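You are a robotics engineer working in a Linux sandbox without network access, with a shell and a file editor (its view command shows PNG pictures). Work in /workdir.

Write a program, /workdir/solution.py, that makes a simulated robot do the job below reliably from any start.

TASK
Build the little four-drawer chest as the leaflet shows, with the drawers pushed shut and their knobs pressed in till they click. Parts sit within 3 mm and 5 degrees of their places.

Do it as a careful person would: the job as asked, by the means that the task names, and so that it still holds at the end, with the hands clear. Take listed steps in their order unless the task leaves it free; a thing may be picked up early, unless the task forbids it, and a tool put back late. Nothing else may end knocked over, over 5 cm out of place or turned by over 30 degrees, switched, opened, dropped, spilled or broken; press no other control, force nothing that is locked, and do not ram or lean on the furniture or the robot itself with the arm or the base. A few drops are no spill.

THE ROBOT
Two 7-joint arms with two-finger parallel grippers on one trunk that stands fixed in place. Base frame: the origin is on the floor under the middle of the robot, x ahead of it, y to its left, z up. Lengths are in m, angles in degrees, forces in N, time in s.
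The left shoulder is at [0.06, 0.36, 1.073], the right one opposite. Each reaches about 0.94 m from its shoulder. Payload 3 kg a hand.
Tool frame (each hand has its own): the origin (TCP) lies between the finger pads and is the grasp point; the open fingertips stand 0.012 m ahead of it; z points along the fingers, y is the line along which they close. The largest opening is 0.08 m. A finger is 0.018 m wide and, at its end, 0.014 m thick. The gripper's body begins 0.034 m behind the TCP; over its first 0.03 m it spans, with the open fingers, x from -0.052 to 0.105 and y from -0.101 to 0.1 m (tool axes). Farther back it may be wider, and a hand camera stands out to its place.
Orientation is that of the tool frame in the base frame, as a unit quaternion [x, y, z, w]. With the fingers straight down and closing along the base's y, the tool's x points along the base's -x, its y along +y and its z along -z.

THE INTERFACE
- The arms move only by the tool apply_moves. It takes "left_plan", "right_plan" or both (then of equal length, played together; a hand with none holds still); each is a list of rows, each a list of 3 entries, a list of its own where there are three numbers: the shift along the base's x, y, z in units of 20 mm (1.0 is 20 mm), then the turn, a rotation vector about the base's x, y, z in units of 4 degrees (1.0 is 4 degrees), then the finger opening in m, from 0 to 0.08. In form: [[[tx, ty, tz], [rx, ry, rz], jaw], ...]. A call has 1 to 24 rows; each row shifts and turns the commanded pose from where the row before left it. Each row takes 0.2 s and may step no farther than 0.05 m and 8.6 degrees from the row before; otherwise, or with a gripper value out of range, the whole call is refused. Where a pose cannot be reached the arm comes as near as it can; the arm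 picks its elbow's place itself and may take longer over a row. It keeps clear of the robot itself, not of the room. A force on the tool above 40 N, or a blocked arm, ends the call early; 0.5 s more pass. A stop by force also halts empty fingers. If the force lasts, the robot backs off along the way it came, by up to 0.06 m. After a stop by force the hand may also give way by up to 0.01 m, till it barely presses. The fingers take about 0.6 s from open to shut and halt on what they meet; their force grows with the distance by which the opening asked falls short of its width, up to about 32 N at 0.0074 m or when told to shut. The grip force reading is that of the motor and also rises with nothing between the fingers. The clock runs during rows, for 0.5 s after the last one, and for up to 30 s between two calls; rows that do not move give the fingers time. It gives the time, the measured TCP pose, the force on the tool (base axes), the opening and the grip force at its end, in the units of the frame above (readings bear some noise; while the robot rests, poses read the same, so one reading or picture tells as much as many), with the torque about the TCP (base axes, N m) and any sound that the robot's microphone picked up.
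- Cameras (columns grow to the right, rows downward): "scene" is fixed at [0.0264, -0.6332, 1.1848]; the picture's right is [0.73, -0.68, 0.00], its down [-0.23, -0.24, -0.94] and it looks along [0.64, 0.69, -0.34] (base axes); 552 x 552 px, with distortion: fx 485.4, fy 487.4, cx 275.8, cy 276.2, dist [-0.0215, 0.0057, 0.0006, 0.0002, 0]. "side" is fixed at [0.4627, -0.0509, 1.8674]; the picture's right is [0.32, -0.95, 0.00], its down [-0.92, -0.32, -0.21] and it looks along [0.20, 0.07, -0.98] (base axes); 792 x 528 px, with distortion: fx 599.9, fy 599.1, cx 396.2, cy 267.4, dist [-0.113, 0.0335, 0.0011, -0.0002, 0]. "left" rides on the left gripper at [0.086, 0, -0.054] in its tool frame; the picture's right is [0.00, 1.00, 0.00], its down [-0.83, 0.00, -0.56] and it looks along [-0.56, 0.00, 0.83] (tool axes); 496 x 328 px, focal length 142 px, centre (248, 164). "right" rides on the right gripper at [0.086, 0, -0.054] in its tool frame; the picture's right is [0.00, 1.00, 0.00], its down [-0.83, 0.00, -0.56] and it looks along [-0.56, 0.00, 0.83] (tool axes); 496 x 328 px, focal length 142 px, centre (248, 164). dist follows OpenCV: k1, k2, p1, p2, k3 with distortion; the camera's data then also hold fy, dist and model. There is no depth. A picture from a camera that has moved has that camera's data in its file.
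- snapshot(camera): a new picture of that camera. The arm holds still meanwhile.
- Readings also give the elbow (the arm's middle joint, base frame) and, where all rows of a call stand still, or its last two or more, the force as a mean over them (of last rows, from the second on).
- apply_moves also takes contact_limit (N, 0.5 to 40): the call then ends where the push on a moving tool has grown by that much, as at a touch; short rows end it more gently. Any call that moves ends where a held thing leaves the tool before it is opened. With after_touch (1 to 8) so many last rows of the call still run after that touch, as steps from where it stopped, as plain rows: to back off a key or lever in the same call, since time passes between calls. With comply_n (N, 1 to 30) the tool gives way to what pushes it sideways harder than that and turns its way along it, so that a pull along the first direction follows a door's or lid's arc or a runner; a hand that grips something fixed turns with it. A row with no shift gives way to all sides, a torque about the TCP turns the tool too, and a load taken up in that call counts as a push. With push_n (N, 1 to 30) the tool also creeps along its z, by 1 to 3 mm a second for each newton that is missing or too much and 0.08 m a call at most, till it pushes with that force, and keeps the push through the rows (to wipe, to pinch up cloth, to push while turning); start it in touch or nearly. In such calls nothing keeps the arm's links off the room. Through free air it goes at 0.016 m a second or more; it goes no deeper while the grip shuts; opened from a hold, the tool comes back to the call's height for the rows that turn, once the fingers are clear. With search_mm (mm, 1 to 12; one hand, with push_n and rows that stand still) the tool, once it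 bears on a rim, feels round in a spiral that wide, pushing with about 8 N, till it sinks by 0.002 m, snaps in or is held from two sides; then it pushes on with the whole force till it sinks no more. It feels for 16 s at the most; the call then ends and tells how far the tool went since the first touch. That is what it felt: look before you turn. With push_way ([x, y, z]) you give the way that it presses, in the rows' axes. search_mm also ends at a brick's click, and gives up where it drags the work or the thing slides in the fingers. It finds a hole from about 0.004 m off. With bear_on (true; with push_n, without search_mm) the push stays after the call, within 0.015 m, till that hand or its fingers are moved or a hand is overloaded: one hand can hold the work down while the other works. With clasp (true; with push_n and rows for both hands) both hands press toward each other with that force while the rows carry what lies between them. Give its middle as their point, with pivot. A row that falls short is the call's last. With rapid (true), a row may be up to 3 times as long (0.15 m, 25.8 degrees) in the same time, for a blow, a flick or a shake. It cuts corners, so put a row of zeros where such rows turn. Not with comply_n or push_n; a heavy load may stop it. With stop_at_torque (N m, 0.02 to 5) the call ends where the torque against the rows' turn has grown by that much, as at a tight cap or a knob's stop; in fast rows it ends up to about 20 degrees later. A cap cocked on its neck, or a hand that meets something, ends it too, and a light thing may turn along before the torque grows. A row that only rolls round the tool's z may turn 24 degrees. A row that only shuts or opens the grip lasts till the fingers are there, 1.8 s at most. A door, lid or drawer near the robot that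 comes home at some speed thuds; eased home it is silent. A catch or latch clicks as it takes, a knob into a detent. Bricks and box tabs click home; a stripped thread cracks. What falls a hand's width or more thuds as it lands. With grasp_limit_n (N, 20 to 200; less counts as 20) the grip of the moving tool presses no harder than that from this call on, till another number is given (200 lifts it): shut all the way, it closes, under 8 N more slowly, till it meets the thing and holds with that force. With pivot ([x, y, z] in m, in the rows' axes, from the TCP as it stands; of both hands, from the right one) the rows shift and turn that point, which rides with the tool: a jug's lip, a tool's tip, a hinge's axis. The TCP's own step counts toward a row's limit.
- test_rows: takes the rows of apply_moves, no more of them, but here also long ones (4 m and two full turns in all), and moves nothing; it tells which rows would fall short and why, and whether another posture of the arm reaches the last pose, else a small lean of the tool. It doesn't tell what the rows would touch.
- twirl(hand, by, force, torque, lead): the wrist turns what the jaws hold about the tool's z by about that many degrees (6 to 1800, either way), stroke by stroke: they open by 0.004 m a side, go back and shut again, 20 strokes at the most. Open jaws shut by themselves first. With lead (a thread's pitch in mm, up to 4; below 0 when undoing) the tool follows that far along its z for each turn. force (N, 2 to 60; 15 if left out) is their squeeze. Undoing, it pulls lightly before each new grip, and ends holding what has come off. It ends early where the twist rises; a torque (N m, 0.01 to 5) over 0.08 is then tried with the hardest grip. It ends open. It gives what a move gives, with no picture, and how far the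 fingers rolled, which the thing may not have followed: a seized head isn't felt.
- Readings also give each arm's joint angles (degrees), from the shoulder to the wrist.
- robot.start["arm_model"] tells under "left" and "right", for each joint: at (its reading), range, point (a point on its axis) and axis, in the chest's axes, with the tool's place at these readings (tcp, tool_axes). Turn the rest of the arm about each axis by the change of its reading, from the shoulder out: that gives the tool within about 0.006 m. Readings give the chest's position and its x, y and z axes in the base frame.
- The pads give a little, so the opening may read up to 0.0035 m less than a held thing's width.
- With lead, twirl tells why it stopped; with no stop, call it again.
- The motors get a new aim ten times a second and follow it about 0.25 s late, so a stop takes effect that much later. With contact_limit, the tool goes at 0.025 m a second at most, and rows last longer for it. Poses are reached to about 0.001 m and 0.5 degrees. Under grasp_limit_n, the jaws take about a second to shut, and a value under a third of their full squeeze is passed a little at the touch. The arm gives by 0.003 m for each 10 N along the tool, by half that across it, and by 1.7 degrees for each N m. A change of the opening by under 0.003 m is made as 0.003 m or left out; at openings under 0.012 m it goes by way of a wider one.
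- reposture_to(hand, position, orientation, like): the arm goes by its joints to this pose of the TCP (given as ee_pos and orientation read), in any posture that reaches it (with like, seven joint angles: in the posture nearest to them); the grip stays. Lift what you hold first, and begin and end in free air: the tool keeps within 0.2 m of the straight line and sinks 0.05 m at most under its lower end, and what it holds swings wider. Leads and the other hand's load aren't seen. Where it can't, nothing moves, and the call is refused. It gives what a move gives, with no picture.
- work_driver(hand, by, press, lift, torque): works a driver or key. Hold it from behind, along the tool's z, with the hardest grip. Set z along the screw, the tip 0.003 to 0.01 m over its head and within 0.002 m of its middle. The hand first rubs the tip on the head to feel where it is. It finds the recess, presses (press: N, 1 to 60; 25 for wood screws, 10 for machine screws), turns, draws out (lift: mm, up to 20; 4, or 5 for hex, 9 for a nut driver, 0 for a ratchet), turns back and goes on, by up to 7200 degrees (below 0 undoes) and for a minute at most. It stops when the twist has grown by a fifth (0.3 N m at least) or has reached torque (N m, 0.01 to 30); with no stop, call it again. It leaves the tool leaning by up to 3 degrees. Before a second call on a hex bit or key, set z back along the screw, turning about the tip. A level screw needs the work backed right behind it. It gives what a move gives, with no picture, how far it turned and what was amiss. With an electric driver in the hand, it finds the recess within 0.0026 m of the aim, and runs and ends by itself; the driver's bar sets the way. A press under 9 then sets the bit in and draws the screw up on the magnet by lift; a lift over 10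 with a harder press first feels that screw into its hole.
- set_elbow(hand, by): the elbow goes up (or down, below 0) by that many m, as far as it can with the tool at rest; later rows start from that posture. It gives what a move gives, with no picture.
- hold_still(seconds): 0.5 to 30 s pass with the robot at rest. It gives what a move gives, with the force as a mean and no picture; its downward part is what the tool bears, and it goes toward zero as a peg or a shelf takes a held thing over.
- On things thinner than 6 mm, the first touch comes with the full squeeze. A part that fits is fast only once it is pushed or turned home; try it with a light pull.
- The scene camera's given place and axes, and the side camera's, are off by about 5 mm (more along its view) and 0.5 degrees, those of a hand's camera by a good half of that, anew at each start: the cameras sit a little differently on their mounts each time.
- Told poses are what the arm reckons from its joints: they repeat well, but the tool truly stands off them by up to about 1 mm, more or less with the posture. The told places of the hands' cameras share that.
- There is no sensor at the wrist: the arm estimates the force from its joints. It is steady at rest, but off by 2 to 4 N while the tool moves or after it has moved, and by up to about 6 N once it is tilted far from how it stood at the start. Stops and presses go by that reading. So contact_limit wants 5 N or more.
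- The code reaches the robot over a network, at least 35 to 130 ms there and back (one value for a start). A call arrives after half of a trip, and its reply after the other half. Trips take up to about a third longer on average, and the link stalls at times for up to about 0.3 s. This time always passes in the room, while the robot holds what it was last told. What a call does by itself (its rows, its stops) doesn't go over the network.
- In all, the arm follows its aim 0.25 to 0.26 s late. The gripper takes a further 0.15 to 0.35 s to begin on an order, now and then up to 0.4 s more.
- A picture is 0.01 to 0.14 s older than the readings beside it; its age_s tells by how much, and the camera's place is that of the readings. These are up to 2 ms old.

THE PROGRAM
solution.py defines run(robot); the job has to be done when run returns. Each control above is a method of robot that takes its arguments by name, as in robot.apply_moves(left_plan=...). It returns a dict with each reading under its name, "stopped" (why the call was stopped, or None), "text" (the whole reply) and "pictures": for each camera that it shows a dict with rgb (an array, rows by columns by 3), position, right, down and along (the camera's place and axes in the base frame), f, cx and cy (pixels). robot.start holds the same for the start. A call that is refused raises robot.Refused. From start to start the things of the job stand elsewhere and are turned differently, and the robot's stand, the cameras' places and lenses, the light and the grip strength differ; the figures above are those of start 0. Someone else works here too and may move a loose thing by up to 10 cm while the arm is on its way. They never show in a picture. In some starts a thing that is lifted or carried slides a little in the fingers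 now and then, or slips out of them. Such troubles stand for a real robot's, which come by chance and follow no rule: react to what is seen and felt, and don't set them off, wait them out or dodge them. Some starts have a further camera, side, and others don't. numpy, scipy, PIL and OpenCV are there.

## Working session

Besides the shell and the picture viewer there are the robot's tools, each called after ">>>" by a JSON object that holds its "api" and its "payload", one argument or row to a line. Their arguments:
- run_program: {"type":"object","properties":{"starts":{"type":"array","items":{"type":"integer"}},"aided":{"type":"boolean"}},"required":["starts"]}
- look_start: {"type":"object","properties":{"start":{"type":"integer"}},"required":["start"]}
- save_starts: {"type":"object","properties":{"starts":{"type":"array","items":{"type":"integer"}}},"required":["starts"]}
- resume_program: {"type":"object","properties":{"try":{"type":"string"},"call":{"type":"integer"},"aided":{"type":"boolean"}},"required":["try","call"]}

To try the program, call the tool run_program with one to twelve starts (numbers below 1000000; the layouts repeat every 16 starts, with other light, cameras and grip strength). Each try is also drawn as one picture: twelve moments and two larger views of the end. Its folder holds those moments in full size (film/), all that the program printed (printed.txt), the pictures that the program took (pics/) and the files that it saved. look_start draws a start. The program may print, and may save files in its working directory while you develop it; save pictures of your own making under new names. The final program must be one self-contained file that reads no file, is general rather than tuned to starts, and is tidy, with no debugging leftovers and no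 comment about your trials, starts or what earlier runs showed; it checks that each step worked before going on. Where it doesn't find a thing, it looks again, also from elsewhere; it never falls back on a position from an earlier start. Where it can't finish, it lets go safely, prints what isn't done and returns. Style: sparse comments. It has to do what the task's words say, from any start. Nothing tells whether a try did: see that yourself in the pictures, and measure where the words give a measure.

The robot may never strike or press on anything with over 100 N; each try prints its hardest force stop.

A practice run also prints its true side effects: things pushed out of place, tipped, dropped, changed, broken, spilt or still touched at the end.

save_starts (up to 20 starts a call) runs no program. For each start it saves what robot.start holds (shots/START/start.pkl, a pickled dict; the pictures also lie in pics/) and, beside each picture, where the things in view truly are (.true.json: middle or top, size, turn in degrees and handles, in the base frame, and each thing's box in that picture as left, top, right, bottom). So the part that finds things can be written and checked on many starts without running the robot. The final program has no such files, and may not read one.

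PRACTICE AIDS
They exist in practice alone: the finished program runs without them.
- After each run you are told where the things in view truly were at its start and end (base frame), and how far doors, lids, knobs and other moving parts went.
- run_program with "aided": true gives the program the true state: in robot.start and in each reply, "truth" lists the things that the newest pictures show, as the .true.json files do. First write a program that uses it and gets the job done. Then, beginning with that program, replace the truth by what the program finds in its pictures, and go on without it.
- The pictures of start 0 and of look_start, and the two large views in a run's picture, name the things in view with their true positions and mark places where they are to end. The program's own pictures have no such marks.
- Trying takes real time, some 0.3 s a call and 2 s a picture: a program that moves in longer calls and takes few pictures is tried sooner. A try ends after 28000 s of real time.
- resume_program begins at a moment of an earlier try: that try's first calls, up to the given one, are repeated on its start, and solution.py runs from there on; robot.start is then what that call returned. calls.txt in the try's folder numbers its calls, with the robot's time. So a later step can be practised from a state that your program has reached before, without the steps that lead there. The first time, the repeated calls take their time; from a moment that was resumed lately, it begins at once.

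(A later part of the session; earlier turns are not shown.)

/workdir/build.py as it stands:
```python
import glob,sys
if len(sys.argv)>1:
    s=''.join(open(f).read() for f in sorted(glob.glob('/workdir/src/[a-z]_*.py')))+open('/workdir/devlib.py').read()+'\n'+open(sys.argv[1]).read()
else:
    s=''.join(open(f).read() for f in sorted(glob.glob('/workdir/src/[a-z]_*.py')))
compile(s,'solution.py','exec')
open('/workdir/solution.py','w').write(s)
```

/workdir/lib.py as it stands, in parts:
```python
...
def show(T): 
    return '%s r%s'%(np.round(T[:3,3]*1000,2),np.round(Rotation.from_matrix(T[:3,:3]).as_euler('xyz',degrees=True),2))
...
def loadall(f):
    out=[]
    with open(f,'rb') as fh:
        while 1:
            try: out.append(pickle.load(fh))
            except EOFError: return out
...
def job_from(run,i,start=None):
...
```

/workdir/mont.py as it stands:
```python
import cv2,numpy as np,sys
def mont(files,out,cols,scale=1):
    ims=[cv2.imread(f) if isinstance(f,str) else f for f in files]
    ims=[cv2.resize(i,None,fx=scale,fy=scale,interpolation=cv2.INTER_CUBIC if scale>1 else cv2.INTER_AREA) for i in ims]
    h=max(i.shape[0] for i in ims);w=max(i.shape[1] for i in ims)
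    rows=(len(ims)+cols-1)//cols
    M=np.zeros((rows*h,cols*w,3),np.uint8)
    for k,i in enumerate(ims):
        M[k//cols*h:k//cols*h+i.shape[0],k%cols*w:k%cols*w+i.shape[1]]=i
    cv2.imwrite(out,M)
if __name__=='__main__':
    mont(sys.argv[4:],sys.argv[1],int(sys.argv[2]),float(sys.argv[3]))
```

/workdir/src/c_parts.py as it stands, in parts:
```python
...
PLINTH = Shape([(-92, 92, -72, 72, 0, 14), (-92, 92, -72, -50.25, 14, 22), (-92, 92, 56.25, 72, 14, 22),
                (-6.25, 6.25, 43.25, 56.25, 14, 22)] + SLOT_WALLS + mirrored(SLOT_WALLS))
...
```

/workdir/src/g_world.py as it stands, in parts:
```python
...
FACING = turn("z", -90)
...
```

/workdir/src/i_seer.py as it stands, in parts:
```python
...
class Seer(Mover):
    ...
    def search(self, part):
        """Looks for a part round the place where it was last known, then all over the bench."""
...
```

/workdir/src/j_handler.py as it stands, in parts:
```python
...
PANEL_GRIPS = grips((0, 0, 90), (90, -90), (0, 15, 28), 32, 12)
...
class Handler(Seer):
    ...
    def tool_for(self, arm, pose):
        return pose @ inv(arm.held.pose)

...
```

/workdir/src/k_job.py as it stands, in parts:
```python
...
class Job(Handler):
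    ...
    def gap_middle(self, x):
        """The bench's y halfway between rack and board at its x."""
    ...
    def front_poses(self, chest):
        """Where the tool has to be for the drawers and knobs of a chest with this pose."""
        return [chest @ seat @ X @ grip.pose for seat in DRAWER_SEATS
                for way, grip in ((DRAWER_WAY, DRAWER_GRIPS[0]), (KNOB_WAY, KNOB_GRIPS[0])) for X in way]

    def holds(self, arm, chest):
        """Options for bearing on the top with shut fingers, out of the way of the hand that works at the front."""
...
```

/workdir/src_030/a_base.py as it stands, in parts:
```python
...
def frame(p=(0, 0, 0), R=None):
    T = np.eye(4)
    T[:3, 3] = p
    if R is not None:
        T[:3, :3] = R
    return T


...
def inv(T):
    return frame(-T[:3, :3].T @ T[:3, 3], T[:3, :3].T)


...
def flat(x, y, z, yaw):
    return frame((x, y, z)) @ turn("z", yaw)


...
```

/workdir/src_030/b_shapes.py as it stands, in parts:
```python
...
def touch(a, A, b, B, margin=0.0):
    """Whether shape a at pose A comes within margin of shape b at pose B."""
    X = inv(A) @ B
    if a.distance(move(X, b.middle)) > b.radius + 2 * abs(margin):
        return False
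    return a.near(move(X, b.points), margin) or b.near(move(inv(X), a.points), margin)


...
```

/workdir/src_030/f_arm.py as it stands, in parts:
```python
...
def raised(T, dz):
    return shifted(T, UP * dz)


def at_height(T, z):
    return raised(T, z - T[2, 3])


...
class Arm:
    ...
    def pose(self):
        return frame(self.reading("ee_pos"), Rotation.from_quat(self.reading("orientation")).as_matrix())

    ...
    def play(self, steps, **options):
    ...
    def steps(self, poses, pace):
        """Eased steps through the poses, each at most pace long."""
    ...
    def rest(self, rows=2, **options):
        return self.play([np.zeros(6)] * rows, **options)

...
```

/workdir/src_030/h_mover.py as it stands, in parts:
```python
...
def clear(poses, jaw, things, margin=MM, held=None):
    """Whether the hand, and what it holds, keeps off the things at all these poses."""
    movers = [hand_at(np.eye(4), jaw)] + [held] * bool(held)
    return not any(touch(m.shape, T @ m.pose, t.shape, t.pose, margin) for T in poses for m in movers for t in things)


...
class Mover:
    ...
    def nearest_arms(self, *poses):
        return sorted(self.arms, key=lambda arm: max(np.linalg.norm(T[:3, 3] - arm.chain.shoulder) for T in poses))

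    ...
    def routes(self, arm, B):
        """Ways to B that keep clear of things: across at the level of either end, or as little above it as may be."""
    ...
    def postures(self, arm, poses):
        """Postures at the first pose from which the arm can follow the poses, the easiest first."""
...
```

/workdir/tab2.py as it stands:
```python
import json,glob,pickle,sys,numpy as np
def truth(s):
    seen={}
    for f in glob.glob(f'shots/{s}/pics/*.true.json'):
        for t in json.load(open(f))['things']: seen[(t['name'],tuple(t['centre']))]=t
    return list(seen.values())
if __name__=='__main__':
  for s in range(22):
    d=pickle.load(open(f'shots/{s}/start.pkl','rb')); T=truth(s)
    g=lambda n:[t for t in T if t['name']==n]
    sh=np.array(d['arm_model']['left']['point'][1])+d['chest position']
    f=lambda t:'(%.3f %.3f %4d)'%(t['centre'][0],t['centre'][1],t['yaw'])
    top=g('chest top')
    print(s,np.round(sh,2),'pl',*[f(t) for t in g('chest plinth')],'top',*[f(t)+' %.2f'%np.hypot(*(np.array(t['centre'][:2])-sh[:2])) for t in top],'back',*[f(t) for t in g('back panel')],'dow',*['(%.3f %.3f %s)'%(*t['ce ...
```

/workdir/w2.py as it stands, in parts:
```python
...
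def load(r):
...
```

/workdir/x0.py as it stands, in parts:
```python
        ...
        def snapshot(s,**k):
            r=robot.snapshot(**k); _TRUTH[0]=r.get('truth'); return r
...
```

```bash
cd /workdir; cat src/g_world.py; sed -n 28,40p src/c_parts.py; cat mall.sh; wc -l mock.py
```

```text
# ---------------------------------------------------------------- the bench and what is on it

FACING = turn("z", -90)
GOOD = 0.45
DOWEL_SEATS = [mm(x, 0, 104) for x in (-PITCH, PITCH)]
DRAWER_SEATS = [mm(x, -3.5, z) for z in (22, 73) for x in (-PITCH / 2, PITCH / 2)]
KNOB_SEAT = mm(0, -52, 22)


class Part(Thing):
    """A part of the chest; seat is its pose on the plinth, home its pose on the rack or board that holds it."""

    def __init__(self, name, shape, seat=None, holder=None, home=None):
        super().__init__(name, shape)
        self.seat, self.holder, self.home = seat, holder, home
        self.fitted, self.origin, self.gripped = False, None, None


class World:
    def __init__(self):
        self.bench, self.leaflet = Thing("bench", BENCH), Thing("leaflet", BENCH)
        self.rack, self.board = rack, board = Thing("rack", RACK), Thing("board", BOARD)
        self.chest = Part("plinth", PLINTH, np.eye(4))
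        self.panels = [Part("left side panel", LEFT_SIDE, mm(-PITCH, 3, 14), rack, mm(-99, -82, 9)),
                       Part("right side panel", RIGHT_SIDE, mm(PITCH, 3, 14), rack, mm(31, -82, 9)),
                       Part("middle panel", MIDDLE, mm(0, -3.5, 14), rack, mm(-34, -85, 9)),
                       Part("back panel", BACK, mm(0, 47.3, 22), rack, mm(106, -70, 9) @ turn("z", 90))]
        self.dowels = [Part("dowel", DOWEL) for _ in DOWEL_SEATS]
        self.top = Part("top", TOP, mm(0, 0, 118))
        self.drawers = [Part("drawer", DRAWER, None, board, mm(x, 47, 9)) for x in COLUMNS]
        self.knobs = [Part("knob", KNOB, None, board, mm(x - 0.6, -79, 18)) for x in COLUMNS]
        self.parts = [self.chest, *self.panels, *self.dowels, self.top, *self.drawers, *self.knobs]
        self.walls = joined([(PLINTH, np.eye(4))] + [(part.shape, part.seat) for part in self.panels])
        self.carcass = joined([(self.walls, np.eye(4)), (TOP, self.top.seat)])

    @property
    def level(self):
        return self.bench.pose[2, 3]

    @property
    def scene(self):
        """Everything with a known pose that can hide something."""
        return [t for t in [self.rack, self.board] + self.parts if t.pose is not None]

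    @property
    def fitted(self):
        return [part for part in self.parts if part.fitted]

    def obstacles(self, *but):
        return [t for t in self.scene + [self.bench, self.leaflet] if t.pose is not None and not t.hand and t not in but]

    def ground(self, point):
        """The height of the flat surface under a point."""
        for plate in (self.rack, self.board):
            p = move(inv(plate.pose), point)
            if (np.abs(p[:2]) < plate.shape.high[:2]).all():
                return plate.pose[2, 3] + 9 * MM
        return self.level

    def stood(self, pose, shape):
        """The pose raised or lowered till the shape rests on the surface under its middle."""
        return raised(pose, self.ground(move(pose, shape.middle)) - move(pose, shape.points)[:, 2].min())

    def vacant(self, part, pose, margin=-2.5 * MM):
        core = move(pose, 0.75 * part.shape.points + 0.25 * part.shape.middle)
        return not any(touch(part.shape, pose, t.shape, t.pose, margin)
                       or t in self.parts and t.shape.distance(move(inv(t.pose), core)).min() == 0
                       for t in self.obstacles(part, self.leaflet, *self.fitted * (part is self.chest)))

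    def attach(self, part, seat):
        """Notes the part as fitted. Those of the carcass become one shape with the plinth."""
        part.seat, part.fitted, part.hand = seat, True, None
        if part.holder is not self.board:
            part.pose = None
            built = [(p.shape, p.seat) for p in self.fitted if p.holder is not self.board]
            self.chest.shape = joined([(PLINTH, np.eye(4))] + built)
        self.follow_chest()

    def follow_chest(self):
        for part in self.drawers + self.knobs:
            if part.fitted:
                part.pose = self.chest.pose @ part.seat

    def chart(self, views, scene=()):
        return Chart(views, self.bench.pose, (-0.04, 0.42, -0.56, 0.56), scene=scene)

    def best_views(self, views, thing):
        points, others = move(thing.pose, thing.shape.points[::7]), [t for t in self.scene if t is not thing]
        return sorted(views, key=lambda v: -v.sees(points, others).sum() / apart(v.camera, thing.pose)[0] ** 2)[:4]

    def choose(self, views, thing, poses, spread=ON_BENCH, enough=GOOD):
        """Gives the thing the best matching of the poses, or none."""
        outcomes = [(0.0, None)]
        for thing.pose in poses:
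            fit(self.best_views(views, thing), {thing: spread}, self.scene)
            outcomes.append((thing.match * thing.count / (thing.count + 15), thing.pose))
        thing.match, thing.pose = max(outcomes, key=lambda o: o[0])
        if thing.match < enough:
            thing.pose = None
        return thing.pose is not None

    def find_fixtures(self, views):
        """Finds rack and board, each as one shape with the parts that it holds."""
        chart, found = self.chart(views), []
        for plate in (self.rack, self.board):
            stored = [(part.shape, part.home) for part in self.parts if part.holder is plate]
            loaded = Thing(plate.name, joined([(plate.shape, np.eye(4))] + stored, 3))
            poses = [T for _, T in chart.scan(loaded.shape, np.eye(4), np.arange(-115, -64, 1.5), 3)]
            self.choose(views, loaded, poses, sigmas(20, 20, 5, 0, 0, 10), 0.3)
            found.append(loaded)
        if all(loaded.pose is not None for loaded in found):
            self.rack.pose, self.board.pose = (loaded.pose for loaded in found)
            self.set_level((self.rack.pose[2, 3] + self.board.pose[2, 3]) / 2)
            return True

    def set_level(self, z):
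        self.bench.pose = at_height(self.bench.pose, z)
        for thing in self.scene:
            thing.pose = self.stood(thing.pose, thing.shape) if thing in self.parts else at_height(thing.pose, z)

    def find_leaflet(self, views):
        """The leaflet as steps that lean back from its white foot."""
        chart = Chart(views, self.bench.pose, (0.28, 0.46, -0.56, 0.56), 4 * MM, self.scene)
        light = chart.blend(0, lambda picture: picture.min(2, keepdims=True), 0.1)[..., 0]
        white = ndimage.binary_opening(light > 0.75 * np.percentile(light, 96), iterations=2)
        cells = chart.corner + np.argwhere(white & (white.sum(1, keepdims=True) > 25)) * chart.cell
        if len(cells):
            front, y = cells[:, 0].min(), np.median(cells[:, 1])
            boxes = [(front + 0.3 * z, 0.6, y - 0.33, y + 0.33, z, z + 0.03) for z in np.arange(0, 0.3, 0.03)]
            self.leaflet.shape, self.leaflet.pose = Shape(np.array(boxes) / MM, step=12), self.bench.pose

    def find_by_edges(self, views, part):
        chart, poses = self.chart(views), []
        for lift in (0, 9):
            for score, T in chart.scan(part.shape, mm(0, 0, lift), np.arange(0, 360, 3), 12):
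                if abs(self.ground(T[:3, 3]) - T[2, 3]) < 2 * MM and self.vacant(part, T, -5 * MM):
                    poses.append((score, T))
        poses = [T @ turn("z", a) for _, T in sorted(poses, key=lambda p: -p[0])[:3] for a in (0, 180)]
        poses += [T for T in [part.origin] if T is not None and self.vacant(part, T)]
        poses = [T for T in poses if part.pose is None or T[:3, 0] @ part.pose[:3, 0] > 0]
        if self.choose(views, part, poses) and part.shape is PLINTH and self.slot_contrast(views) < 0:
            self.choose(views, part, [part.pose @ turn("z", 180)])
        return part.pose is not None

    def slot_contrast(self, views):
        """The plinth's slots are darker than its face, so this is below 0 if it is taken the wrong way round."""
        spots = np.array([(x + dx, y + dy, 22) for x, y in ((0, -46.7), (-PITCH, 53.2), (PITCH, 53.2))
                          for dx in (-3, 0, 3) for dy in (-1, 0, 1)]) * MM
        slots, faces = (move(self.chest.pose, spots * (a, a, 1)) for a in (1, -1))
        total = count = 0
        for view in views:
            dark, light = (np.log(view.sample(view.project(p)[None]).mean(2)[0].clip(0) + 5) for p in (slots, faces))
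            weight = view.sees(slots + MM * UP, self.scene) * view.sees(faces + MM * UP, self.scene)
            weight = weight / apart(view.camera, self.chest.pose)[0] ** 4
            total, count = total + weight @ (light - dark), count + weight.sum()
        return total / (count + 1e-6)

    def find_dowel(self, views, dowel):
        """Dowels are too thin for a scan of edges: it takes pale spots with a bright top, and fits the edges there."""
        others = [part for part in self.obstacles(dowel) if part in self.parts]
        chart, outcomes = self.chart(views, others), [(0.075, None)]
        for lift in (0, 0.009):
            body = np.minimum(*(chart.blend(lift + z, paleness) for z in (0.018, 0.028)))
            score = cv2.GaussianBlur(np.sqrt(body * chart.blend(lift + 0.03, glint)), (0, 0), 1)
            score -= np.maximum(*(cv2.morphologyEx(score, cv2.MORPH_OPEN, np.ones(n)) for n in ((1, 13), (13, 1))))
            score -= 2 * ndimage.median_filter(score, 15)
            for cell in peaks(score, 7, 20):
                dowel.pose = frame(chart.points(cell, lift)[0])
                room = min(part.shape.distance(move(inv(part.pose) @ dowel.pose, DOWEL.middle / 2)) for part in others)
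                grounds = [self.ground(p) for p in move(dowel.pose, DOWEL.points[::6])]
                if score[tuple(cell)] > 0.09 and room > 5 * MM and np.abs(grounds - dowel.pose[2, 3]).min() < 2 * MM:
                    locate(self.best_views(views, dowel), dowel, sigmas(6, 6, 0, 0, 0, 0), self.scene)
                    worth = score[tuple(cell)] * dowel.match * dowel.count / (dowel.count + 15)
                    if self.vacant(dowel, raised(dowel.pose, 4 * MM), -1.5 * MM):
                        outcomes.append((worth, dowel.pose))
        dowel.match, dowel.pose = max(outcomes, key=lambda o: o[0])
        return dowel.pose is not None

    def find_knob(self, views, knob):
        """Knobs shine too much for a scan of edges: it matches their plan with what has the colour of brass."""
        chart = self.chart(views, [part for part in self.obstacles(knob) if part in self.parts])
        outcomes, yaws = [(0.1, None)], np.arange(0, 360, 7.5)
        grid = np.mgrid[-22:22.1:0.5, -22:22.1:0.5, 0:1].reshape(3, -1).T * MM
        for lift in (0, 0.009):
            brass, scores = chart.blend(lift + 0.009, brassiness)[..., 0], []
            for yaw in yaws:
                spots = move(turn("z", -yaw), grid)[:, None]
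                plan = ((spots > KNOB.solids[..., 0]) & (spots < KNOB.solids[..., 1])).all(2).any(1).reshape(89, 89)
                plan = cv2.GaussianBlur(plan.astype(np.float32), (0, 0), 2)[::4, ::4]
                rim = cv2.dilate(plan, np.ones((7, 7))) - plan
                scores.append(cv2.filter2D(brass, -1, plan / plan.sum() - rim / rim.sum()))
            best = np.max(scores, 0)
            for i, j in peaks(best, 9, 12):
                yaw = yaws[np.argmax([score[i, j] for score in scores])]
                pose = frame(chart.points((i, j), lift + 0.009)[0], self.bench.pose[:3, :3]) @ turn("z", yaw)
                if abs(self.ground(pose[:3, 3]) - self.level - lift) < 2 * MM and self.vacant(knob, pose):
                    outcomes.append((best[i, j], pose))
        knob.match, knob.pose = max(outcomes, key=lambda o: o[0])
        return knob.pose is not None

    def find(self, views, part):
        return {DOWEL: self.find_dowel, KNOB: self.find_knob}.get(part.shape, self.find_by_edges)(views, part)

    def take_stock(self, views, eyes):
        """Finds the parts, then refines them together with the cameras. Returns those not found."""
        stored = [part for part in self.parts if part.holder]
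        for part in stored:
            part.pose = part.holder.pose @ part.home
        for part in (self.chest, self.top):
            self.find_by_edges(views, part)
        for lift in (2, 2, 0):
            free = {thing: sigmas(2, 2, lift, 0, 0, 1) for thing in self.scene}
            fit(views, free | {eye: sigmas(1, 1, 1, 0.3, 0.3, 0.3) for eye in eyes}, reaches=(2, 1.2))
            sunk = [p.pose[2, 3] - self.stood(p.pose, p.shape)[2, 3] for p in self.scene if p in self.parts]
            self.set_level((self.rack.pose[2, 3] + self.board.pose[2, 3]) / 2 + np.median(sunk))
        for dowel in self.dowels:
            self.find_dowel(views, dowel)
        self.find_leaflet(views)
        return [part for part in self.parts if part.pose is None]
export OMP_NUM_THREADS=1; cd /workdir; (python3 mock.py 0 1 2 3 4 5 6 7 > /tmp/m0.txt 2>&1 &  python3 mock.py 8 9 10 11 12 13 14 15 > /tmp/m1.txt 2>&1; wait); cat /tmp/m0.txt /tmp/m1.txt | sed 's/L:left L:righ L:midd L:back/PANELS/; s/R:knob R:knob R:knob R:knob/KNOBS/; s/ station([0-9 ]*) 0.[0-9]s//; s/hold(-*0 42 t0)/H/g' | cut -c1-400 | head -60
100 mock.py
```

```bash
cd /workdir; cat > t13.py <<'E'
from lib import *
j=job_from('033_start17',0); W=j.world
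arm=j.nearest_arms(W.board.pose)[0]
for yaw in (0,20,35,50,-20,-35,-50):
  row=[]
  for x in (0.135,0.115,0.1,0.085):
    for aside in (0.035,0.025,0.012):
        y,to=j.gap_middle(x); C=W.bench.pose@flat(x,y+to*aside,0,yaw)@FACING
        fixed=[W.bench,W.rack,W.board]; front=j.front_poses(C); back=W.panels[3]
        if any(touch(PLINTH, raised(C, 0.008), t.shape, t.pose, 0.006) for t in fixed): row.append('P'); continue
        if not clear(front, 0.06, fixed + W.knobs + W.drawers, 0.002): row.append('C'); continue
        if not j.postures(arm, front): row.append('F'); continue
        row.append(str(sum(bool(j.postures(arm.other,p)) for _,p,_ in j.holds(arm.other,C))))
    row.append('|')
  print(yaw,' '.join(row))
E
python3 t13.py; cat mock.py | sed -n 1,100p | cut -c1-220
```

```text
0 P 0 0 | P 0 0 | P 0 0 | P 0 0 |
20 P P P | P P P | P P 2 | P P 6 |
35 P P P | P P P | P P P | P P P |
50 P P F | P P F | P P F | P P F |
-20 P P 0 | P P 0 | P P 0 | P P 0 |
-35 P P P | P P P | P P P | P P 2 |
-50 P P P | P P P | P P P | P P P |
"""kinematic mock: perfect perception, own IK. python3 mock.py starts..."""
from lib import *
import sys,time
from tab2 import truth
class Refused(Exception): pass
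class Fake:
    Refused=Refused
    def __init__(s,n):
        s.start=pickle.load(open(f'shots/{n}/start.pkl','rb')); st=s.start
        chest=frame(st['chest position'],np.array(st['chest axes']).T)
        s.ch={h:Chain(st['arm_model'][h],chest) for h in HANDS}; s.q={h:np.radians(st[h+'_joint angles']) for h in HANDS}
        s.T={h:frame(st[h+'_ee_pos'],Rotation.from_quat(st[h+'_orientation']).as_matrix()) for h in HANDS}; s.w={h:0.08 for h in HANDS}; s.t=0; s.log=[]; s.rep=0
    def follow(s,h,plan,fine):
        T,q=s.T[h],s.q[h][None]; ok=True
        for r in plan:
            B=nudged(T,np.r_[np.array(r[0])*0.02,np.radians(r[1])*4])
            if fine: assert np.linalg.norm(r[0])<=2.5001 and np.linalg.norm(r[1])<=2.1501,r
            for X in sampled([T,B],0.05,12)[1:]:
                q,re_,_=s.ch[h].solve(X,q,5)
                if not re_[0] or s.ch[h].margin(q)[0]<8: q,re_,_=s.ch[h].solve(X,q,40)
                ok&=bool(re_[0])
            T=B
        return T,q[0],ok
    def reply(s,text=''):
        d={'stopped':None,'text':text,'time_s':s.t}
        for h in HANDS: d.update({h+'_ee_pos':s.T[h][:3,3],h+'_orientation':Rotation.from_matrix(s.T[h][:3,:3]).as_quat(),h+'_joint angles':np.degrees(s.q[h]),h+'_gripper_width':s.w[h]})
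        return d
    def apply_moves(s,**k):
        h='left' if 'left_plan' in k else 'right'; plan=k[h+'_plan']; assert 0<len(plan)<=24
        if 'contact_limit' in k and s.stop: plan=[[list(np.array(r[0])*s.stop),r[1],r[2]] for r in plan]
        s.T[h],s.q[h],ok=s.follow(h,plan,True); s.t+=0.2*len(plan)+0.6
        if not ok: print('   !short',h,show(s.T[h]),np.degrees(s.q[h]).round())
        s.w[h]=max(plan[-1][2],s.width.get(h,0))
        return s.reply('heard: snap' if k.get('push_n',0)>=12 else '')
    width={}; stop=None
    def test_rows(s,**k):
        h='left' if 'left_plan' in k else 'right'; assert len(k[h+'_plan'])<=24
        return {'text':'' if s.follow(h,k[h+'_plan'],False)[2] else 'fall short'}
    def set_elbow(s,hand,by):
        q=s.q[hand].copy(); q[2]*=0.3; q2,ok,_=s.ch[hand].solve(s.T[hand],q[None],30)
        if ok[0]: s.q[hand]=q2[0]
        return s.reply()
    def reposture_to(s,hand,position,orientation,like):
        T=frame(position,Rotation.from_quat(orientation).as_matrix()); q,ok,_=s.ch[hand].solve(T,np.radians([like]),40)
        if not ok[0]: raise Refused()
        s.T[hand],s.q[hand]=T,q[0]; s.t+=4; s.rep+=1
        return s.reply()
def layout(n):
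    th=truth_things(truth(n%16)+truth(n%16+16) if n%16<6 else truth(n%16)); W={}
    for t in th:
        if not any(apart(t.pose,o.pose)[0]<0.004 for o in W.get(t.shape,[])): W.setdefault(t.shape,[]).append(t)
    return W
EDGE={3,7,8,9,11,13,15}
class MockJob(Job):
    def find_bench(s):
        w=s.world; L=layout(s.n); Rb=turn('z',-45 if s.n%16==1 else 0)
        w.rack.pose=L[BACK][0].pose@inv(w.panels[3].home)
        ds=L[DRAWER]; M=ds[0].pose; M=min(ds,key=lambda t:(inv(M)@t.pose)[0,3]).pose; w.board.pose=M@inv(w.drawers[0].home)
        y=move(inv(Rb),(w.rack.pose[:3,3]+w.board.pose[:3,3])/2)[1]
        w.bench.pose=Rb@frame((0.595 if s.n%16 in EDGE else 0.545,y,0.74))
        w.leaflet.shape=Shape(np.array([((0.35 if s.n%16 in EDGE else 0.385)+0.3*z,0.6,-0.4,0.4,z,z+0.03) for z in np.arange(0,0.3,0.03)])/MM,step=12)
    def survey(s):
        s.views_from(SURVEY); w=s.world; L=layout(s.n); w.leaflet.pose=w.bench.pose
        for p in w.parts:
            if p.holder: p.pose=p.holder.pose@p.home
        w.chest.pose=L[PLINTH][0].pose; w.top.pose=L[TOP][0].pose
        ds=[frame(t.pose[:3,3]) for t in L[DOWEL]]
        if len(ds)<2: ds.append(w.rack.pose@mm(112,0,9))
        for d,T in zip(w.dowels,ds): d.pose=T
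    def sight(s,*a,**k): return 0
    def sight_held(s,*a): pass
    def choose_station(s):
        t=time.time(); super().choose_station(); X=inv(s.world.bench.pose)@s.station@inv(FACING); s.note('station(%.0f %.0f %.0f) %.1fs'%(X[0,3]*1e3,X[1,3]*1e3,yaw_of(X),time.time()-t))
    def note(s,x): print(x,end=' ',flush=True)
    def grasp(s,arm,part,grip):
        s.note('%s:%s%s'%(arm.hand[0].upper(),part.name[:4],'*'*s.robot.rep)); s.robot.rep=0
        g=arm.grip
        def gg(j):
            s.robot.width={arm.hand:grip.width} if j==0 else {}; arm.grip=g; return g(j)
        arm.grip=gg; super().grasp(arm,part,grip)
    def release(s,arm,away): s.robot.width={}; super().release(arm,away)
    def tamp(s,*a): pass
    def triangulate(s,arm,v,d):
        r=super().triangulate(arm,v,d); s.note('t%.0f%s'%(np.degrees(np.arccos(min(1,-arm.pose[2,2]))),'' if r else 'NOTRI'))
    def strokes(s,path):
        s.note('stroke(%d)'%len(path)); return super().strokes(path)
    def set_down(s,arm,pose): s.note('down'); super().set_down(arm,pose)
    def steady_chest(s):
        if not s.steadying:
            super().steady_chest(); X=inv(s.world.chest.pose)@s.steadying.pose; s.note('hold(%.0f %.0f t%.0f)'%(X[0,3]*1e3,X[1,3]*1e3,np.degrees(np.arccos(min(1,-X[2,2])))))
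    def attempt(s,step,*a): step(*a)
Arm.look=lambda s:None
fit=locate=lambda *a,**k:None
import lib; lib.fit=lib.locate=fit; lib.misfit=lambda *a:0; World.slot_contrast=lambda *a:1
if __name__=='__main__':
  for n in map(int,sys.argv[1:]):
    t=time.time(); print('==',n,end=' '); f=Fake(n); j=MockJob(f); j.n=n
    try: j.build(); j.withdraw()
    except Trouble as e: print('TROUBLE',e,end=' ')
    print('| sim %.0f real %.0f'%(f.t,time.time()-t))
```

```bash
cd /workdir; for d in runs/0[0-9][0-9]_*; do [ -f $d/trace.txt ] && grep -v "^#.*\(sight\|held\|test\)" $d/trace.txt | grep -B4 "TROUBLE.*slipped" | sed -E "s/ @.*//; s/ r\[[^]]*\]//; s/ +/ /g; s/F\[[^]]*\]//" | cut -c1-150 | sed "s/^/$(basename $d) /"; done; ls runs | tr '\n' ' '
```

```text
026_start12 486.8 l apply n6 {'contact_limit': 6} [830.5 247.2 781.9]  w0.0400 
026_start12 487.9 l apply n1 [830.5 247.2 782. ]  w0.0140 
026_start12 488.9 l apply n2 [830.6 247.3 782. ]  w0.0140 
026_start12 490.4 l apply n5 [831.2 246.9 793.7]  w0.0140 
026_start12 # TROUBLE the top slipped out of the fingers
027_start12 192.4 l apply n8 {'contact_limit': 6} [635.8 250.7 839.6]  w0.0320 
027_start12 193.7 l apply n1 [635.9 250.7 839.6]  w0.0120 
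027_start12 194.7 l apply n2 [635.8 250.7 839.6]  w0.0120 
027_start12 196.2 l apply n5 [636.2 250.3 851. ]  w0.0120 
027_start12 # TROUBLE the middle panel slipped out of the fingers
027_start12 --
027_start12 348.5 l apply n6 {'contact_limit': 6} [830.8 246.9 782.6]  w0.0400 
027_start12 349.6 l apply n1 [830.9 247.2 782.8]  w0.0138 
027_start12 350.6 l apply n2 [831. 247. 782.8]  w0.0138 
027_start12 352.1 l apply n5 [830.5 247.1 794. ]  w0.0138 
027_start12 # TROUBLE the top slipped out of the fingers
027_start14 369.5 l apply n6 {'contact_limit': 6} [782.3 307.8 780.8]  w0.0400 
027_start14 371.1 l apply n1 [782.3 307.7 780.8]  w0.0141 
027_start14 372.0 l apply n2 [782.3 307.7 780.8]  w0.0141 
027_start14 373.6 l apply n5 [781.8 307.6 792.3]  w0.0141 
027_start14 # TROUBLE the top slipped out of the fingers
027_start14 --
027_start14 634.9 r apply n6 [ 714.2 -244.9 813. ]  w0.0587 
027_start14 637.2 r apply n8 {'contact_limit': 6} [ 740.7 -244.1 788.5]  w0.0587 
027_start14 638.9 r apply n1 [ 741. -244.4 788.1]  w0.0539 
027_start14 639.8 r apply n2 [ 741.1 -244.4 788.2]  w0.0539 
027_start14 # TROUBLE the drawer slipped out of the fingers
027_start5 247.3 l apply n8 {'contact_limit': 6} [622.6 392.9 838.7]  w0.0320 
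027_start5 248.7 l apply n1 [622.5 393. 838.3]  w0.0120 
027_start5 249.8 l apply n2 [622.5 393. 838.3]  w0.0120 
027_start5 251.4 l apply n5 [622.1 393.1 850.2]  w0.0120 
027_start5 # TROUBLE the middle panel slipped out of the fingers
027_start5 --
027_start5 275.8 l apply n8 {'contact_limit': 6} [619.7 393.2 838.9]  w0.0315 
027_start5 277.2 l apply n1 [619.6 393.2 838.7]  w0.0120 
027_start5 278.2 l apply n2 [619.6 393.2 838.7]  w0.0120 
027_start5 279.9 l apply n5 [619.8 393.4 850.3]  w0.0120 
027_start5 # TROUBLE the middle panel slipped out of the fingers
027_start5 --
027_start5 336.5 l apply n7 {'contact_limit': 6} [598. 253.4 836.1]  w0.0221 
027_start5 337.8 l apply n1 [597.9 253.5 836.1]  w0.0060 
027_start5 338.8 l apply n2 [597.9 253.5 836.1]  w0.0060 
027_start5 340.4 l apply n5 [597.7 253.8 847.9]  w0.0060 
027_start5 # TROUBLE the back panel slipped out of the fingers
027_start5 --
027_start5 529.4 l apply n6 {'contact_limit': 6} [824.1 399.2 781.5]  w0.0400 
027_start5 531.4 l apply n1 [824.3 399.6 782. ]  w0.0138 
027_start5 532.4 l apply n2 [824.4 399.3 782. ]  w0.0138 
027_start5 534.0 l apply n5 [824.1 399.4 792.7]  w0.0138 
027_start5 # TROUBLE the top slipped out of the fingers
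030_start20 194.2 l apply n8 {'contact_limit': 6} [634.9 227.8 838.9]  w0.0321 
030_start20 195.4 l apply n1 [634.9 227.9 839. ]  w0.0120 
030_start20 196.4 l apply n2 [634.8 227.9 839. ]  w0.0120 
030_start20 198.0 l apply n5 [635. 227.7 850.6]  w0.0120 
030_start20 # TROUBLE the right side panel slipped out of the fingers
030_start24 652.2 l apply n8 {'contact_limit': 6} [672.2 283. 838.6]  w0.0320 
030_start24 653.6 l apply n1 [672.3 282.8 838.8]  w0.0120 
030_start24 654.6 l apply n2 [672.2 282.8 838.8]  w0.0120 
030_start24 656.2 l apply n5 [671.9 282.8 850.5]  w0.0120 
030_start24 # TROUBLE the right side panel slipped out of the fingers
033_start27 180.1 l apply n1 [673.1 412.5 836.5]  w0.0120 
033_start27 181.1 l apply n2 [673.1 412.5 836.5]  w0.0120 
033_start27 182.6 l apply n5 [673.8 412.5 848.7]  w0.0120 
033_start27 188.2 l apply n24 [731.2 133.9 951.5]  w0.0044 heard: thud
033_start27 # TROUBLE the left side panel slipped out of the fingers
002_start10 004_start6 005_start7 006_start14 006_start4 007_start14 007_start4 008_start12 009_start7 010_start7 011_start7 012_start7 013_start7 014_start7 015_start7 016_start7 017_start7 018_start7 019_start7 020_start1 020_start15 020_start5 020_start6 021_start0 022_start0 023_start0 024_start0 025_start0 026_start0 026_start12 026_start2 026_start7 027_start12 027_start14 027_start2 027_start5 027_start7 027_start9 028_start5 029_start12 030_start17 030_start19 030_start20 030_start22 030_start24 030_start26 031_start17 032_start17 033_start17 033_start24 033_start26 033_start27 033_start29 033_start31 034_start29 035_start29 
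```

```bash
cd /workdir; cat > q6.py <<'E'
from lib import *
for d in sorted(glob.glob('runs/0*')):
    try: E=loadall(d+'/troubles.pkl')
    except Exception: continue
    L=[l for l in open(d+'/trace.txt') if l[0]!='#']
    for e in E:
        if 'slipped' in e['msg']:
            s=e['state']; t=s['time_s']; prev=[l for l in L if float(l.split()[0])<t-0.01][-1]; h='left' if prev.split()[1]=='l' else 'right'
            p=np.array(re.search(r'\[([-\d. ]+)\] r',prev).group(1).split(),float)
            print(d[5:],e['msg'][4:16],'dt %.1f'%(t-float(prev.split()[0])),np.round(np.array(s[h+'_ee_pos'])*1e3-p),s[h+'_gripper_width'],(s['stopped'] or '')[:110], re.findall('heard.*',s['text']))
E
python3 q6.py; grep -n "held v" runs/0[23]*/trace.txt | awk -F'off ' '{split($2,a,"TRUE"); print $1, a[1]}' | python3 -c "
import sys,re
for l in sys.stdin:
    v=[float(x) for x in re.findall(r'-?\d+\.\d*',l.split(' m0')[-1].split(' m1')[-1])][1:]
    if len(v)>=6 and (max(map(abs,v[:3]))>2.5 or max(map(abs,v[3:6]))>2.5): print(l.strip()[5:150])
" | awk -F: '!s[$1 substr($3,12,8)]++' | head -30
```

```text
026_start12 top slipped  dt 1.7 [ -0.   0. 120.] 0.0 stopped in row 6 (left hand): the held thing left the tool; the commanded pose is now the measured one []
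027_start12 middle panel dt 1.8 [ -0.   0. 106.] 0.0 stopped in row 5 (left hand): the held thing left the tool; the commanded pose is now the measured one []
027_start12 top slipped  dt 1.4 [ 0. -0. 94.] 0.0 stopped in row 5 (left hand): the held thing left the tool; the commanded pose is now the measured one []
027_start14 top slipped  dt 1.5 [ 0. -0. 86.] 0.0 stopped in row 5 (left hand): the held thing left the tool; the commanded pose is now the measured one []
027_start14 drawer slipp dt 2.3 [-17.   0.  28.] 0.044 stopped in row 9 (right hand): the held thing left the tool; the commanded pose is now the measured one []
027_start5 middle panel dt 1.8 [-0. -0. 73.] 0.0 stopped in row 4 (left hand): the held thing left the tool; the commanded pose is now the measured one []
027_start5 middle panel dt 1.8 [-0.  1. 92.] 0.0 stopped in row 5 (left hand): the held thing left the tool; the commanded pose is now the measured one []
027_start5 back panel s dt 1.5 [-0.  0. 87.] 0.0 stopped in row 4 (left hand): the held thing left the tool; the commanded pose is now the measured one []
027_start5 top slipped  dt 1.6 [-0.  0. 79.] 0.0 stopped in row 4 (left hand): the held thing left the tool; the commanded pose is now the measured one []
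030_start20 right side p dt 1.8 [ 0.  0. 86.] 0.0 stopped in row 4 (left hand): the held thing left the tool; the commanded pose is now the measured one []
030_start24 right side p dt 2.5 [  2.  -8. 115.] 0.0 stopped in row 8 (left hand): the held thing left the tool; the commanded pose is now the measured one ['heard: thud']
033_start27 left side pa dt 0.5 [-0. -0.  0.] 0.0 stopped in row 1 (left hand): the held thing left the tool; the commanded pose is now the measured one []
```

```bash
cd /workdir; grep -n " 18[0-9]\.[0-9]" runs/033_start27/calls.txt | cut -c1-100; cat > x1.py <<'E'
def run(robot):
    s=robot.start; print(s['time_s'],s['left_ee_pos'],s['left_gripper_width'])
    r=robot.snapshot(camera='left'); print([t for t in r['truth'] if t['name']=='left side panel'])
E
python3 build.py x1.py
```

```text
174:174 180.1 s apply_moves
175:175 181.1 s apply_moves
176:176 182.6 s apply_moves
177:177 182.9 s test_rows
178:178 188.2 s apply_moves
179:179 188.7 s apply_moves
180:180 189.7 s set_elbow
181:181 189.8 s test_rows
182:182 189.8 s test_rows
183:183 189.9 s test_rows
```

>>> {"api": "resume_program", "payload": {
  "try": "033_start27",
  "call": 179,
  "aided": true
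}}

```text
start 27: the program ran to its end; ended at 189 s after 1 calls; force stops 0; side effects: none; picture: runs/036_start27/film.png
truly, at the start (base frame, m): chest plinth middle [0.853, 0.009, 0.751], turned 9.0 degrees; left side panel middle [0.673, 0.409, 0.801], turned -88.0 degrees; right side panel middle [0.678, 0.285, 0.801], turned -88.0 degrees; middle panel middle [0.673, 0.347, 0.801], turned -88.0 degrees; back panel middle [0.693, 0.207, 0.797], turned 2.0 degrees; dowel middle [0.721, 0.098, 0.755], turned 50.0 degrees; dowel middle [0.648, 0.226, 0.764], turned 96.0 degrees; chest top middle [0.851, 0.328, 0.768], turned 109.0 degrees; small drawer middle [0.832, -0.121, 0.771], turned -90.0 degrees; small drawer middle [0.832, -0.194, 0.771], turned -90.0 degrees; small drawer middle [0.832, -0.267, 0.771], turned -90.0 degrees; small drawer middle [0.832, -0.34, 0.771], turned -90.0 degrees; drawer knob middle [0.706, -0.12, 0.758], turned -90.0 degrees; drawer knob middle [0.706, -0.193, 0.758], turned -90.0 degrees; drawer knob middle [0.706, -0.266, 0.758], turned -90.0 degrees; drawer knob middle [0.706, -0.339, 0.758], turned -90.0 degrees
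truly, at the end (base frame, m): chest plinth middle [0.731, 0.064, 0.751], turned -88.0 degrees; left side panel middle [0.826, 0.102, 0.763], turned 174.0 degrees; right side panel middle [0.678, 0.285, 0.801], turned -88.0 degrees; middle panel middle [0.673, 0.347, 0.801], turned -88.0 degrees; back panel middle [0.693, 0.207, 0.797], turned 2.0 degrees; dowel middle [0.75, 0.32, 0.764], turned 51.0 degrees; dowel middle [0.648, 0.226, 0.764], turned 96.0 degrees; chest top middle [0.851, 0.328, 0.768], turned 109.0 degrees; small drawer middle [0.832, -0.121, 0.771], turned -90.0 degrees; small drawer middle [0.832, -0.194, 0.771], turned -90.0 degrees; small drawer middle [0.832, -0.267, 0.771], turned -90.0 degrees; small drawer middle [0.832, -0.34, 0.771], turned -90.0 degrees; drawer knob middle [0.706, -0.12, 0.758], turned -90.0 degrees; drawer knob middle [0.706, -0.193, 0.758], turned -90.0 degrees; drawer knob middle [0.706, -0.266, 0.758], turned -90.0 degrees; drawer knob middle [0.706, -0.339, 0.758], turned -90.0 degrees
188.7 [0.7311, 0.1339, 0.9517] 0.0
[{'name': 'left side panel', 'centre': [0.826, 0.102, 0.764], 'size': [0.018, 0.106, 0.104], 'yaw': 170.0, 'tilt': 87, 'foot_top_z': [0.734, 0.794]}]
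```

```bash
cd /workdir; cat > x1.py <<'E'
def run(robot):
    job=Job(robot); arm=job.arms[0]; arm.jaw=0
    def T(tag):
        t=robot.snapshot(camera='left')['truth']; p=[x for x in t if x['name']=='left side panel']
        print(tag,arm.state['time_s'],np.round(arm.pose[:3,3]*1e3),arm.width,arm.force,[(x['centre'],x['tilt']) for x in p])
    A=at_height(arm.pose,0.9515); B=frame((0.7312,0.1339,0.9515),A[:3,:3])
    S=arm.steps([A,B],0.03); print(len(S),[np.round(s[:3]*1e3).tolist() for s in S[:10]]); T('start')
    for i in range(0,len(S),5):
        r=arm.play(S[i:i+5]); T('%d %s'%(i,r['stopped']))
E
python3 build.py x1.py; python3 - <<'E'
from lib import *
e=loadall('runs/033_start27/troubles.pkl')[0]
for p in e['parts'][:8]: print(None if p[0] is None else show(p[0]))
E
```

```text
[731.95  65.92 738.19] r[  0.     0.   -87.61]
[731.88 134.1  861.98] r[  0.35   0.11 -87.25]
[678.22 283.27 746.99] r[ -0.     0.   -87.67]
[672.55 348.47 746.99] r[ -0.     0.   -87.85]
[693.11 209.4  746.99] r[0.   0.   2.44]
[749.71 322.11 747.01] r[ 0.  0. -0.]
[647.68 226.96 746.99] r[ 0. -0.  0.]
[851.43 329.27 746.99] r[  0.     0.   108.85]
```

>>> {"api": "resume_program", "payload": {
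  "try": "033_start27",
  "call": 177,
  "aided": true
}}

```text
start 27: the program ran to its end; ended at 190 s after 9 calls; force stops 0; side effects: cc left is still touched; picture: runs/037_start27/film.png
truly, at the start (base frame, m): chest plinth middle [0.853, 0.009, 0.751], turned 9.0 degrees; left side panel middle [0.673, 0.409, 0.801], turned -88.0 degrees; right side panel middle [0.678, 0.285, 0.801], turned -88.0 degrees; middle panel middle [0.673, 0.347, 0.801], turned -88.0 degrees; back panel middle [0.693, 0.207, 0.797], turned 2.0 degrees; dowel middle [0.721, 0.098, 0.755], turned 50.0 degrees; dowel middle [0.648, 0.226, 0.764], turned 96.0 degrees; chest top middle [0.851, 0.328, 0.768], turned 109.0 degrees; small drawer middle [0.832, -0.121, 0.771], turned -90.0 degrees; small drawer middle [0.832, -0.194, 0.771], turned -90.0 degrees; small drawer middle [0.832, -0.267, 0.771], turned -90.0 degrees; small drawer middle [0.832, -0.34, 0.771], turned -90.0 degrees; drawer knob middle [0.706, -0.12, 0.758], turned -90.0 degrees; drawer knob middle [0.706, -0.193, 0.758], turned -90.0 degrees; drawer knob middle [0.706, -0.266, 0.758], turned -90.0 degrees; drawer knob middle [0.706, -0.339, 0.758], turned -90.0 degrees
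truly, at the end (base frame, m): chest plinth middle [0.731, 0.064, 0.751], turned -87.0 degrees; left side panel middle [0.731, 0.13, 0.916], turned -88.0 degrees; right side panel middle [0.678, 0.285, 0.801], turned -88.0 degrees; middle panel middle [0.673, 0.347, 0.801], turned -88.0 degrees; back panel middle [0.693, 0.207, 0.797], turned 2.0 degrees; dowel middle [0.75, 0.32, 0.764], turned 51.0 degrees; dowel middle [0.648, 0.226, 0.764], turned 96.0 degrees; chest top middle [0.851, 0.328, 0.768], turned 109.0 degrees; small drawer middle [0.832, -0.121, 0.771], turned -90.0 degrees; small drawer middle [0.832, -0.194, 0.771], turned -90.0 degrees; small drawer middle [0.832, -0.267, 0.771], turned -90.0 degrees; small drawer middle [0.832, -0.34, 0.771], turned -90.0 degrees; drawer knob middle [0.706, -0.12, 0.758], turned -90.0 degrees; drawer knob middle [0.706, -0.193, 0.758], turned -90.0 degrees; drawer knob middle [0.706, -0.266, 0.758], turned -90.0 degrees; drawer knob middle [0.706, -0.339, 0.758], turned -90.0 degrees
20 [[0.0, 0.0, 8.0], [0.0, 0.0, 24.0], [0.0, 0.0, 24.0], [0.0, 0.0, 24.0], [0.0, 0.0, 16.0], [0.0, 0.0, 6.0], [0.0, 0.0, 0.0], [2.0, -10.0, 0.0], [6.0, -27.0, 0.0], [6.0, -27.0, 0.0]]
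start 182.9 [674. 412. 849.] 0.012 [ 0.4  0.4 -1. ] [([0.674, 0.408, 0.813], 0)]
0 None 184.6 [674. 412. 946.] 0.012 [ 0.7  0.3 -2.6] [([0.674, 0.408, 0.91], 0)]
5 None 186.2 [687. 348. 952.] 0.012 [-0.1  1.2 -0.6] [([0.687, 0.344, 0.916], 0)]
10 None 187.8 [714. 213. 951.] 0.012 [-0.5  0.8 -1.1] [([0.714, 0.209, 0.915], 0)]
15 None 189.4 [731. 134. 952.] 0.012 [ 0.   1.3 -1. ] [([0.731, 0.13, 0.916], 0)]
```

```bash
cd /workdir; cat > t13.py <<'E'
from lib import *
j=job_from('033_start27',0); W=j.world; arm=j.arms[0]; p=W.panels[0]
A=frame((0.6738,0.4125,0.8487),arm.pose[:3,:3]); j.robot.start.update(left_ee_pos=A[:3,3]); arm.state['left_ee_pos']=A[:3,3]; arm.aim=A
arm.held=p; p.hand='left'; p.pose=inv(PANEL_GRIPS[0].pose); 
if (A@p.pose)[:3,0]@W.chest.pose[:3,0]<0: p.pose=inv(PANEL_GRIPS[1].pose)
arm.jaw=0; arm.state['left_gripper_width']=0.012
B=j.tool_for(arm,raised(W.chest.pose@p.seat,0.026))
w=next(j.routes(arm,B)); print([show(T) for T in w],len(arm.steps(w,0.03)))
pickle.dump(w,open('/tmp/way.pkl','wb'))
E
python3 t13.py; python3 - <<'E'
import json,glob
print(open('/workdir/runs/029_start12/printed.txt').read()[:600])
E
```

```text
['[673.8  412.5  952.19] r[ 179.89    0.35 -177.25]', '[732.23 412.48 952.19] r[ 179.95    0.17 -177.43]', '[732.14 133.29 952.19] r[ 180.      0.   -177.61]', '[732.14 133.29 868.19] r[ 180.      0.   -177.61]'] 31Traceback (most recent call last):
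  File "<stdin>", line 2, in <module>
FileNotFoundError: [Errno 2] No such file or directory: '/workdir/runs/029_start12/printed.txt'
```

```bash
cd /workdir; cat > x1.py <<'E'
def run(robot):
    job=Job(robot); arm=job.arms[0]; arm.jaw=0
    def T(tag):
        t=robot.snapshot(camera='left')['truth']; p=[x for x in t if x['name']=='left side panel']
        print(tag,arm.state['time_s'],np.round(arm.pose[:3,3]*1e3),arm.width,arm.force,[(x['centre'],x['tilt']) for x in p])
    S=arm.steps(pickle.load(open('/tmp/way.pkl','rb')),0.03)
    r=arm.play(S[:24]); T('%s'%(r['stopped']))
    arm.rest(); T('')
E
cp /tmp/way.pkl way.pkl; sed -i 's#/tmp/way.pkl#/workdir/way.pkl#' x1.py; python3 build.py x1.py
```

```text
(no output)
```

>>> {"api": "resume_program", "payload": {
  "try": "033_start27",
  "call": 177,
  "aided": true
}}

```text
start 27: the program ran to its end; ended at 189 s after 4 calls; force stops 0; side effects: cc left is still touched; picture: runs/038_start27/film.png
truly, at the start (base frame, m): chest plinth middle [0.853, 0.009, 0.751], turned 9.0 degrees; left side panel middle [0.673, 0.409, 0.801], turned -88.0 degrees; right side panel middle [0.678, 0.285, 0.801], turned -88.0 degrees; middle panel middle [0.673, 0.347, 0.801], turned -88.0 degrees; back panel middle [0.693, 0.207, 0.797], turned 2.0 degrees; dowel middle [0.721, 0.098, 0.755], turned 50.0 degrees; dowel middle [0.648, 0.226, 0.764], turned 96.0 degrees; chest top middle [0.851, 0.328, 0.768], turned 109.0 degrees; small drawer middle [0.832, -0.121, 0.771], turned -90.0 degrees; small drawer middle [0.832, -0.194, 0.771], turned -90.0 degrees; small drawer middle [0.832, -0.267, 0.771], turned -90.0 degrees; small drawer middle [0.832, -0.34, 0.771], turned -90.0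 degrees; drawer knob middle [0.706, -0.12, 0.758], turned -90.0 degrees; drawer knob middle [0.706, -0.193, 0.758], turned -90.0 degrees; drawer knob middle [0.706, -0.266, 0.758], turned -90.0 degrees; drawer knob middle [0.706, -0.339, 0.758], turned -90.0 degrees
truly, at the end (base frame, m): chest plinth middle [0.731, 0.064, 0.751], turned -87.0 degrees; left side panel middle [0.731, 0.129, 0.917], turned -87.0 degrees; right side panel middle [0.678, 0.285, 0.801], turned -88.0 degrees; middle panel middle [0.673, 0.347, 0.801], turned -88.0 degrees; back panel middle [0.693, 0.207, 0.797], turned 2.0 degrees; dowel middle [0.648, 0.226, 0.764], turned 96.0 degrees; chest top middle [0.851, 0.328, 0.768], turned 109.0 degrees; small drawer middle [0.832, -0.121, 0.771], turned -90.0 degrees; small drawer middle [0.832, -0.194, 0.771], turned -90.0 degrees; small drawer middle [0.832, -0.267, 0.771], turned -90.0 degrees; small drawer middle [0.832, -0.34, 0.771], turned -90.0 degrees; drawer knob middle [0.706, -0.12, 0.758], turned -90.0 degrees; drawer knob middle [0.706, -0.193, 0.758], turned -90.0 degrees; drawer knob middle [0.706, -0.266, 0.758], turned -90.0 degrees; drawer knob middle [0.706, -0.339, 0.758], turned -90.0 degrees; panel rack middle [0.759, 0.315, 0.758], turned -88.0 degrees
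None 188.3 [732. 134. 952.] 0.012 [ 0.   0.4 -0.8] [([0.731, 0.129, 0.916], 1)]
 189.3 [732. 134. 952.] 0.012 [-0.2 -0.4 -1.2] [([0.731, 0.129, 0.917], 1)]
```

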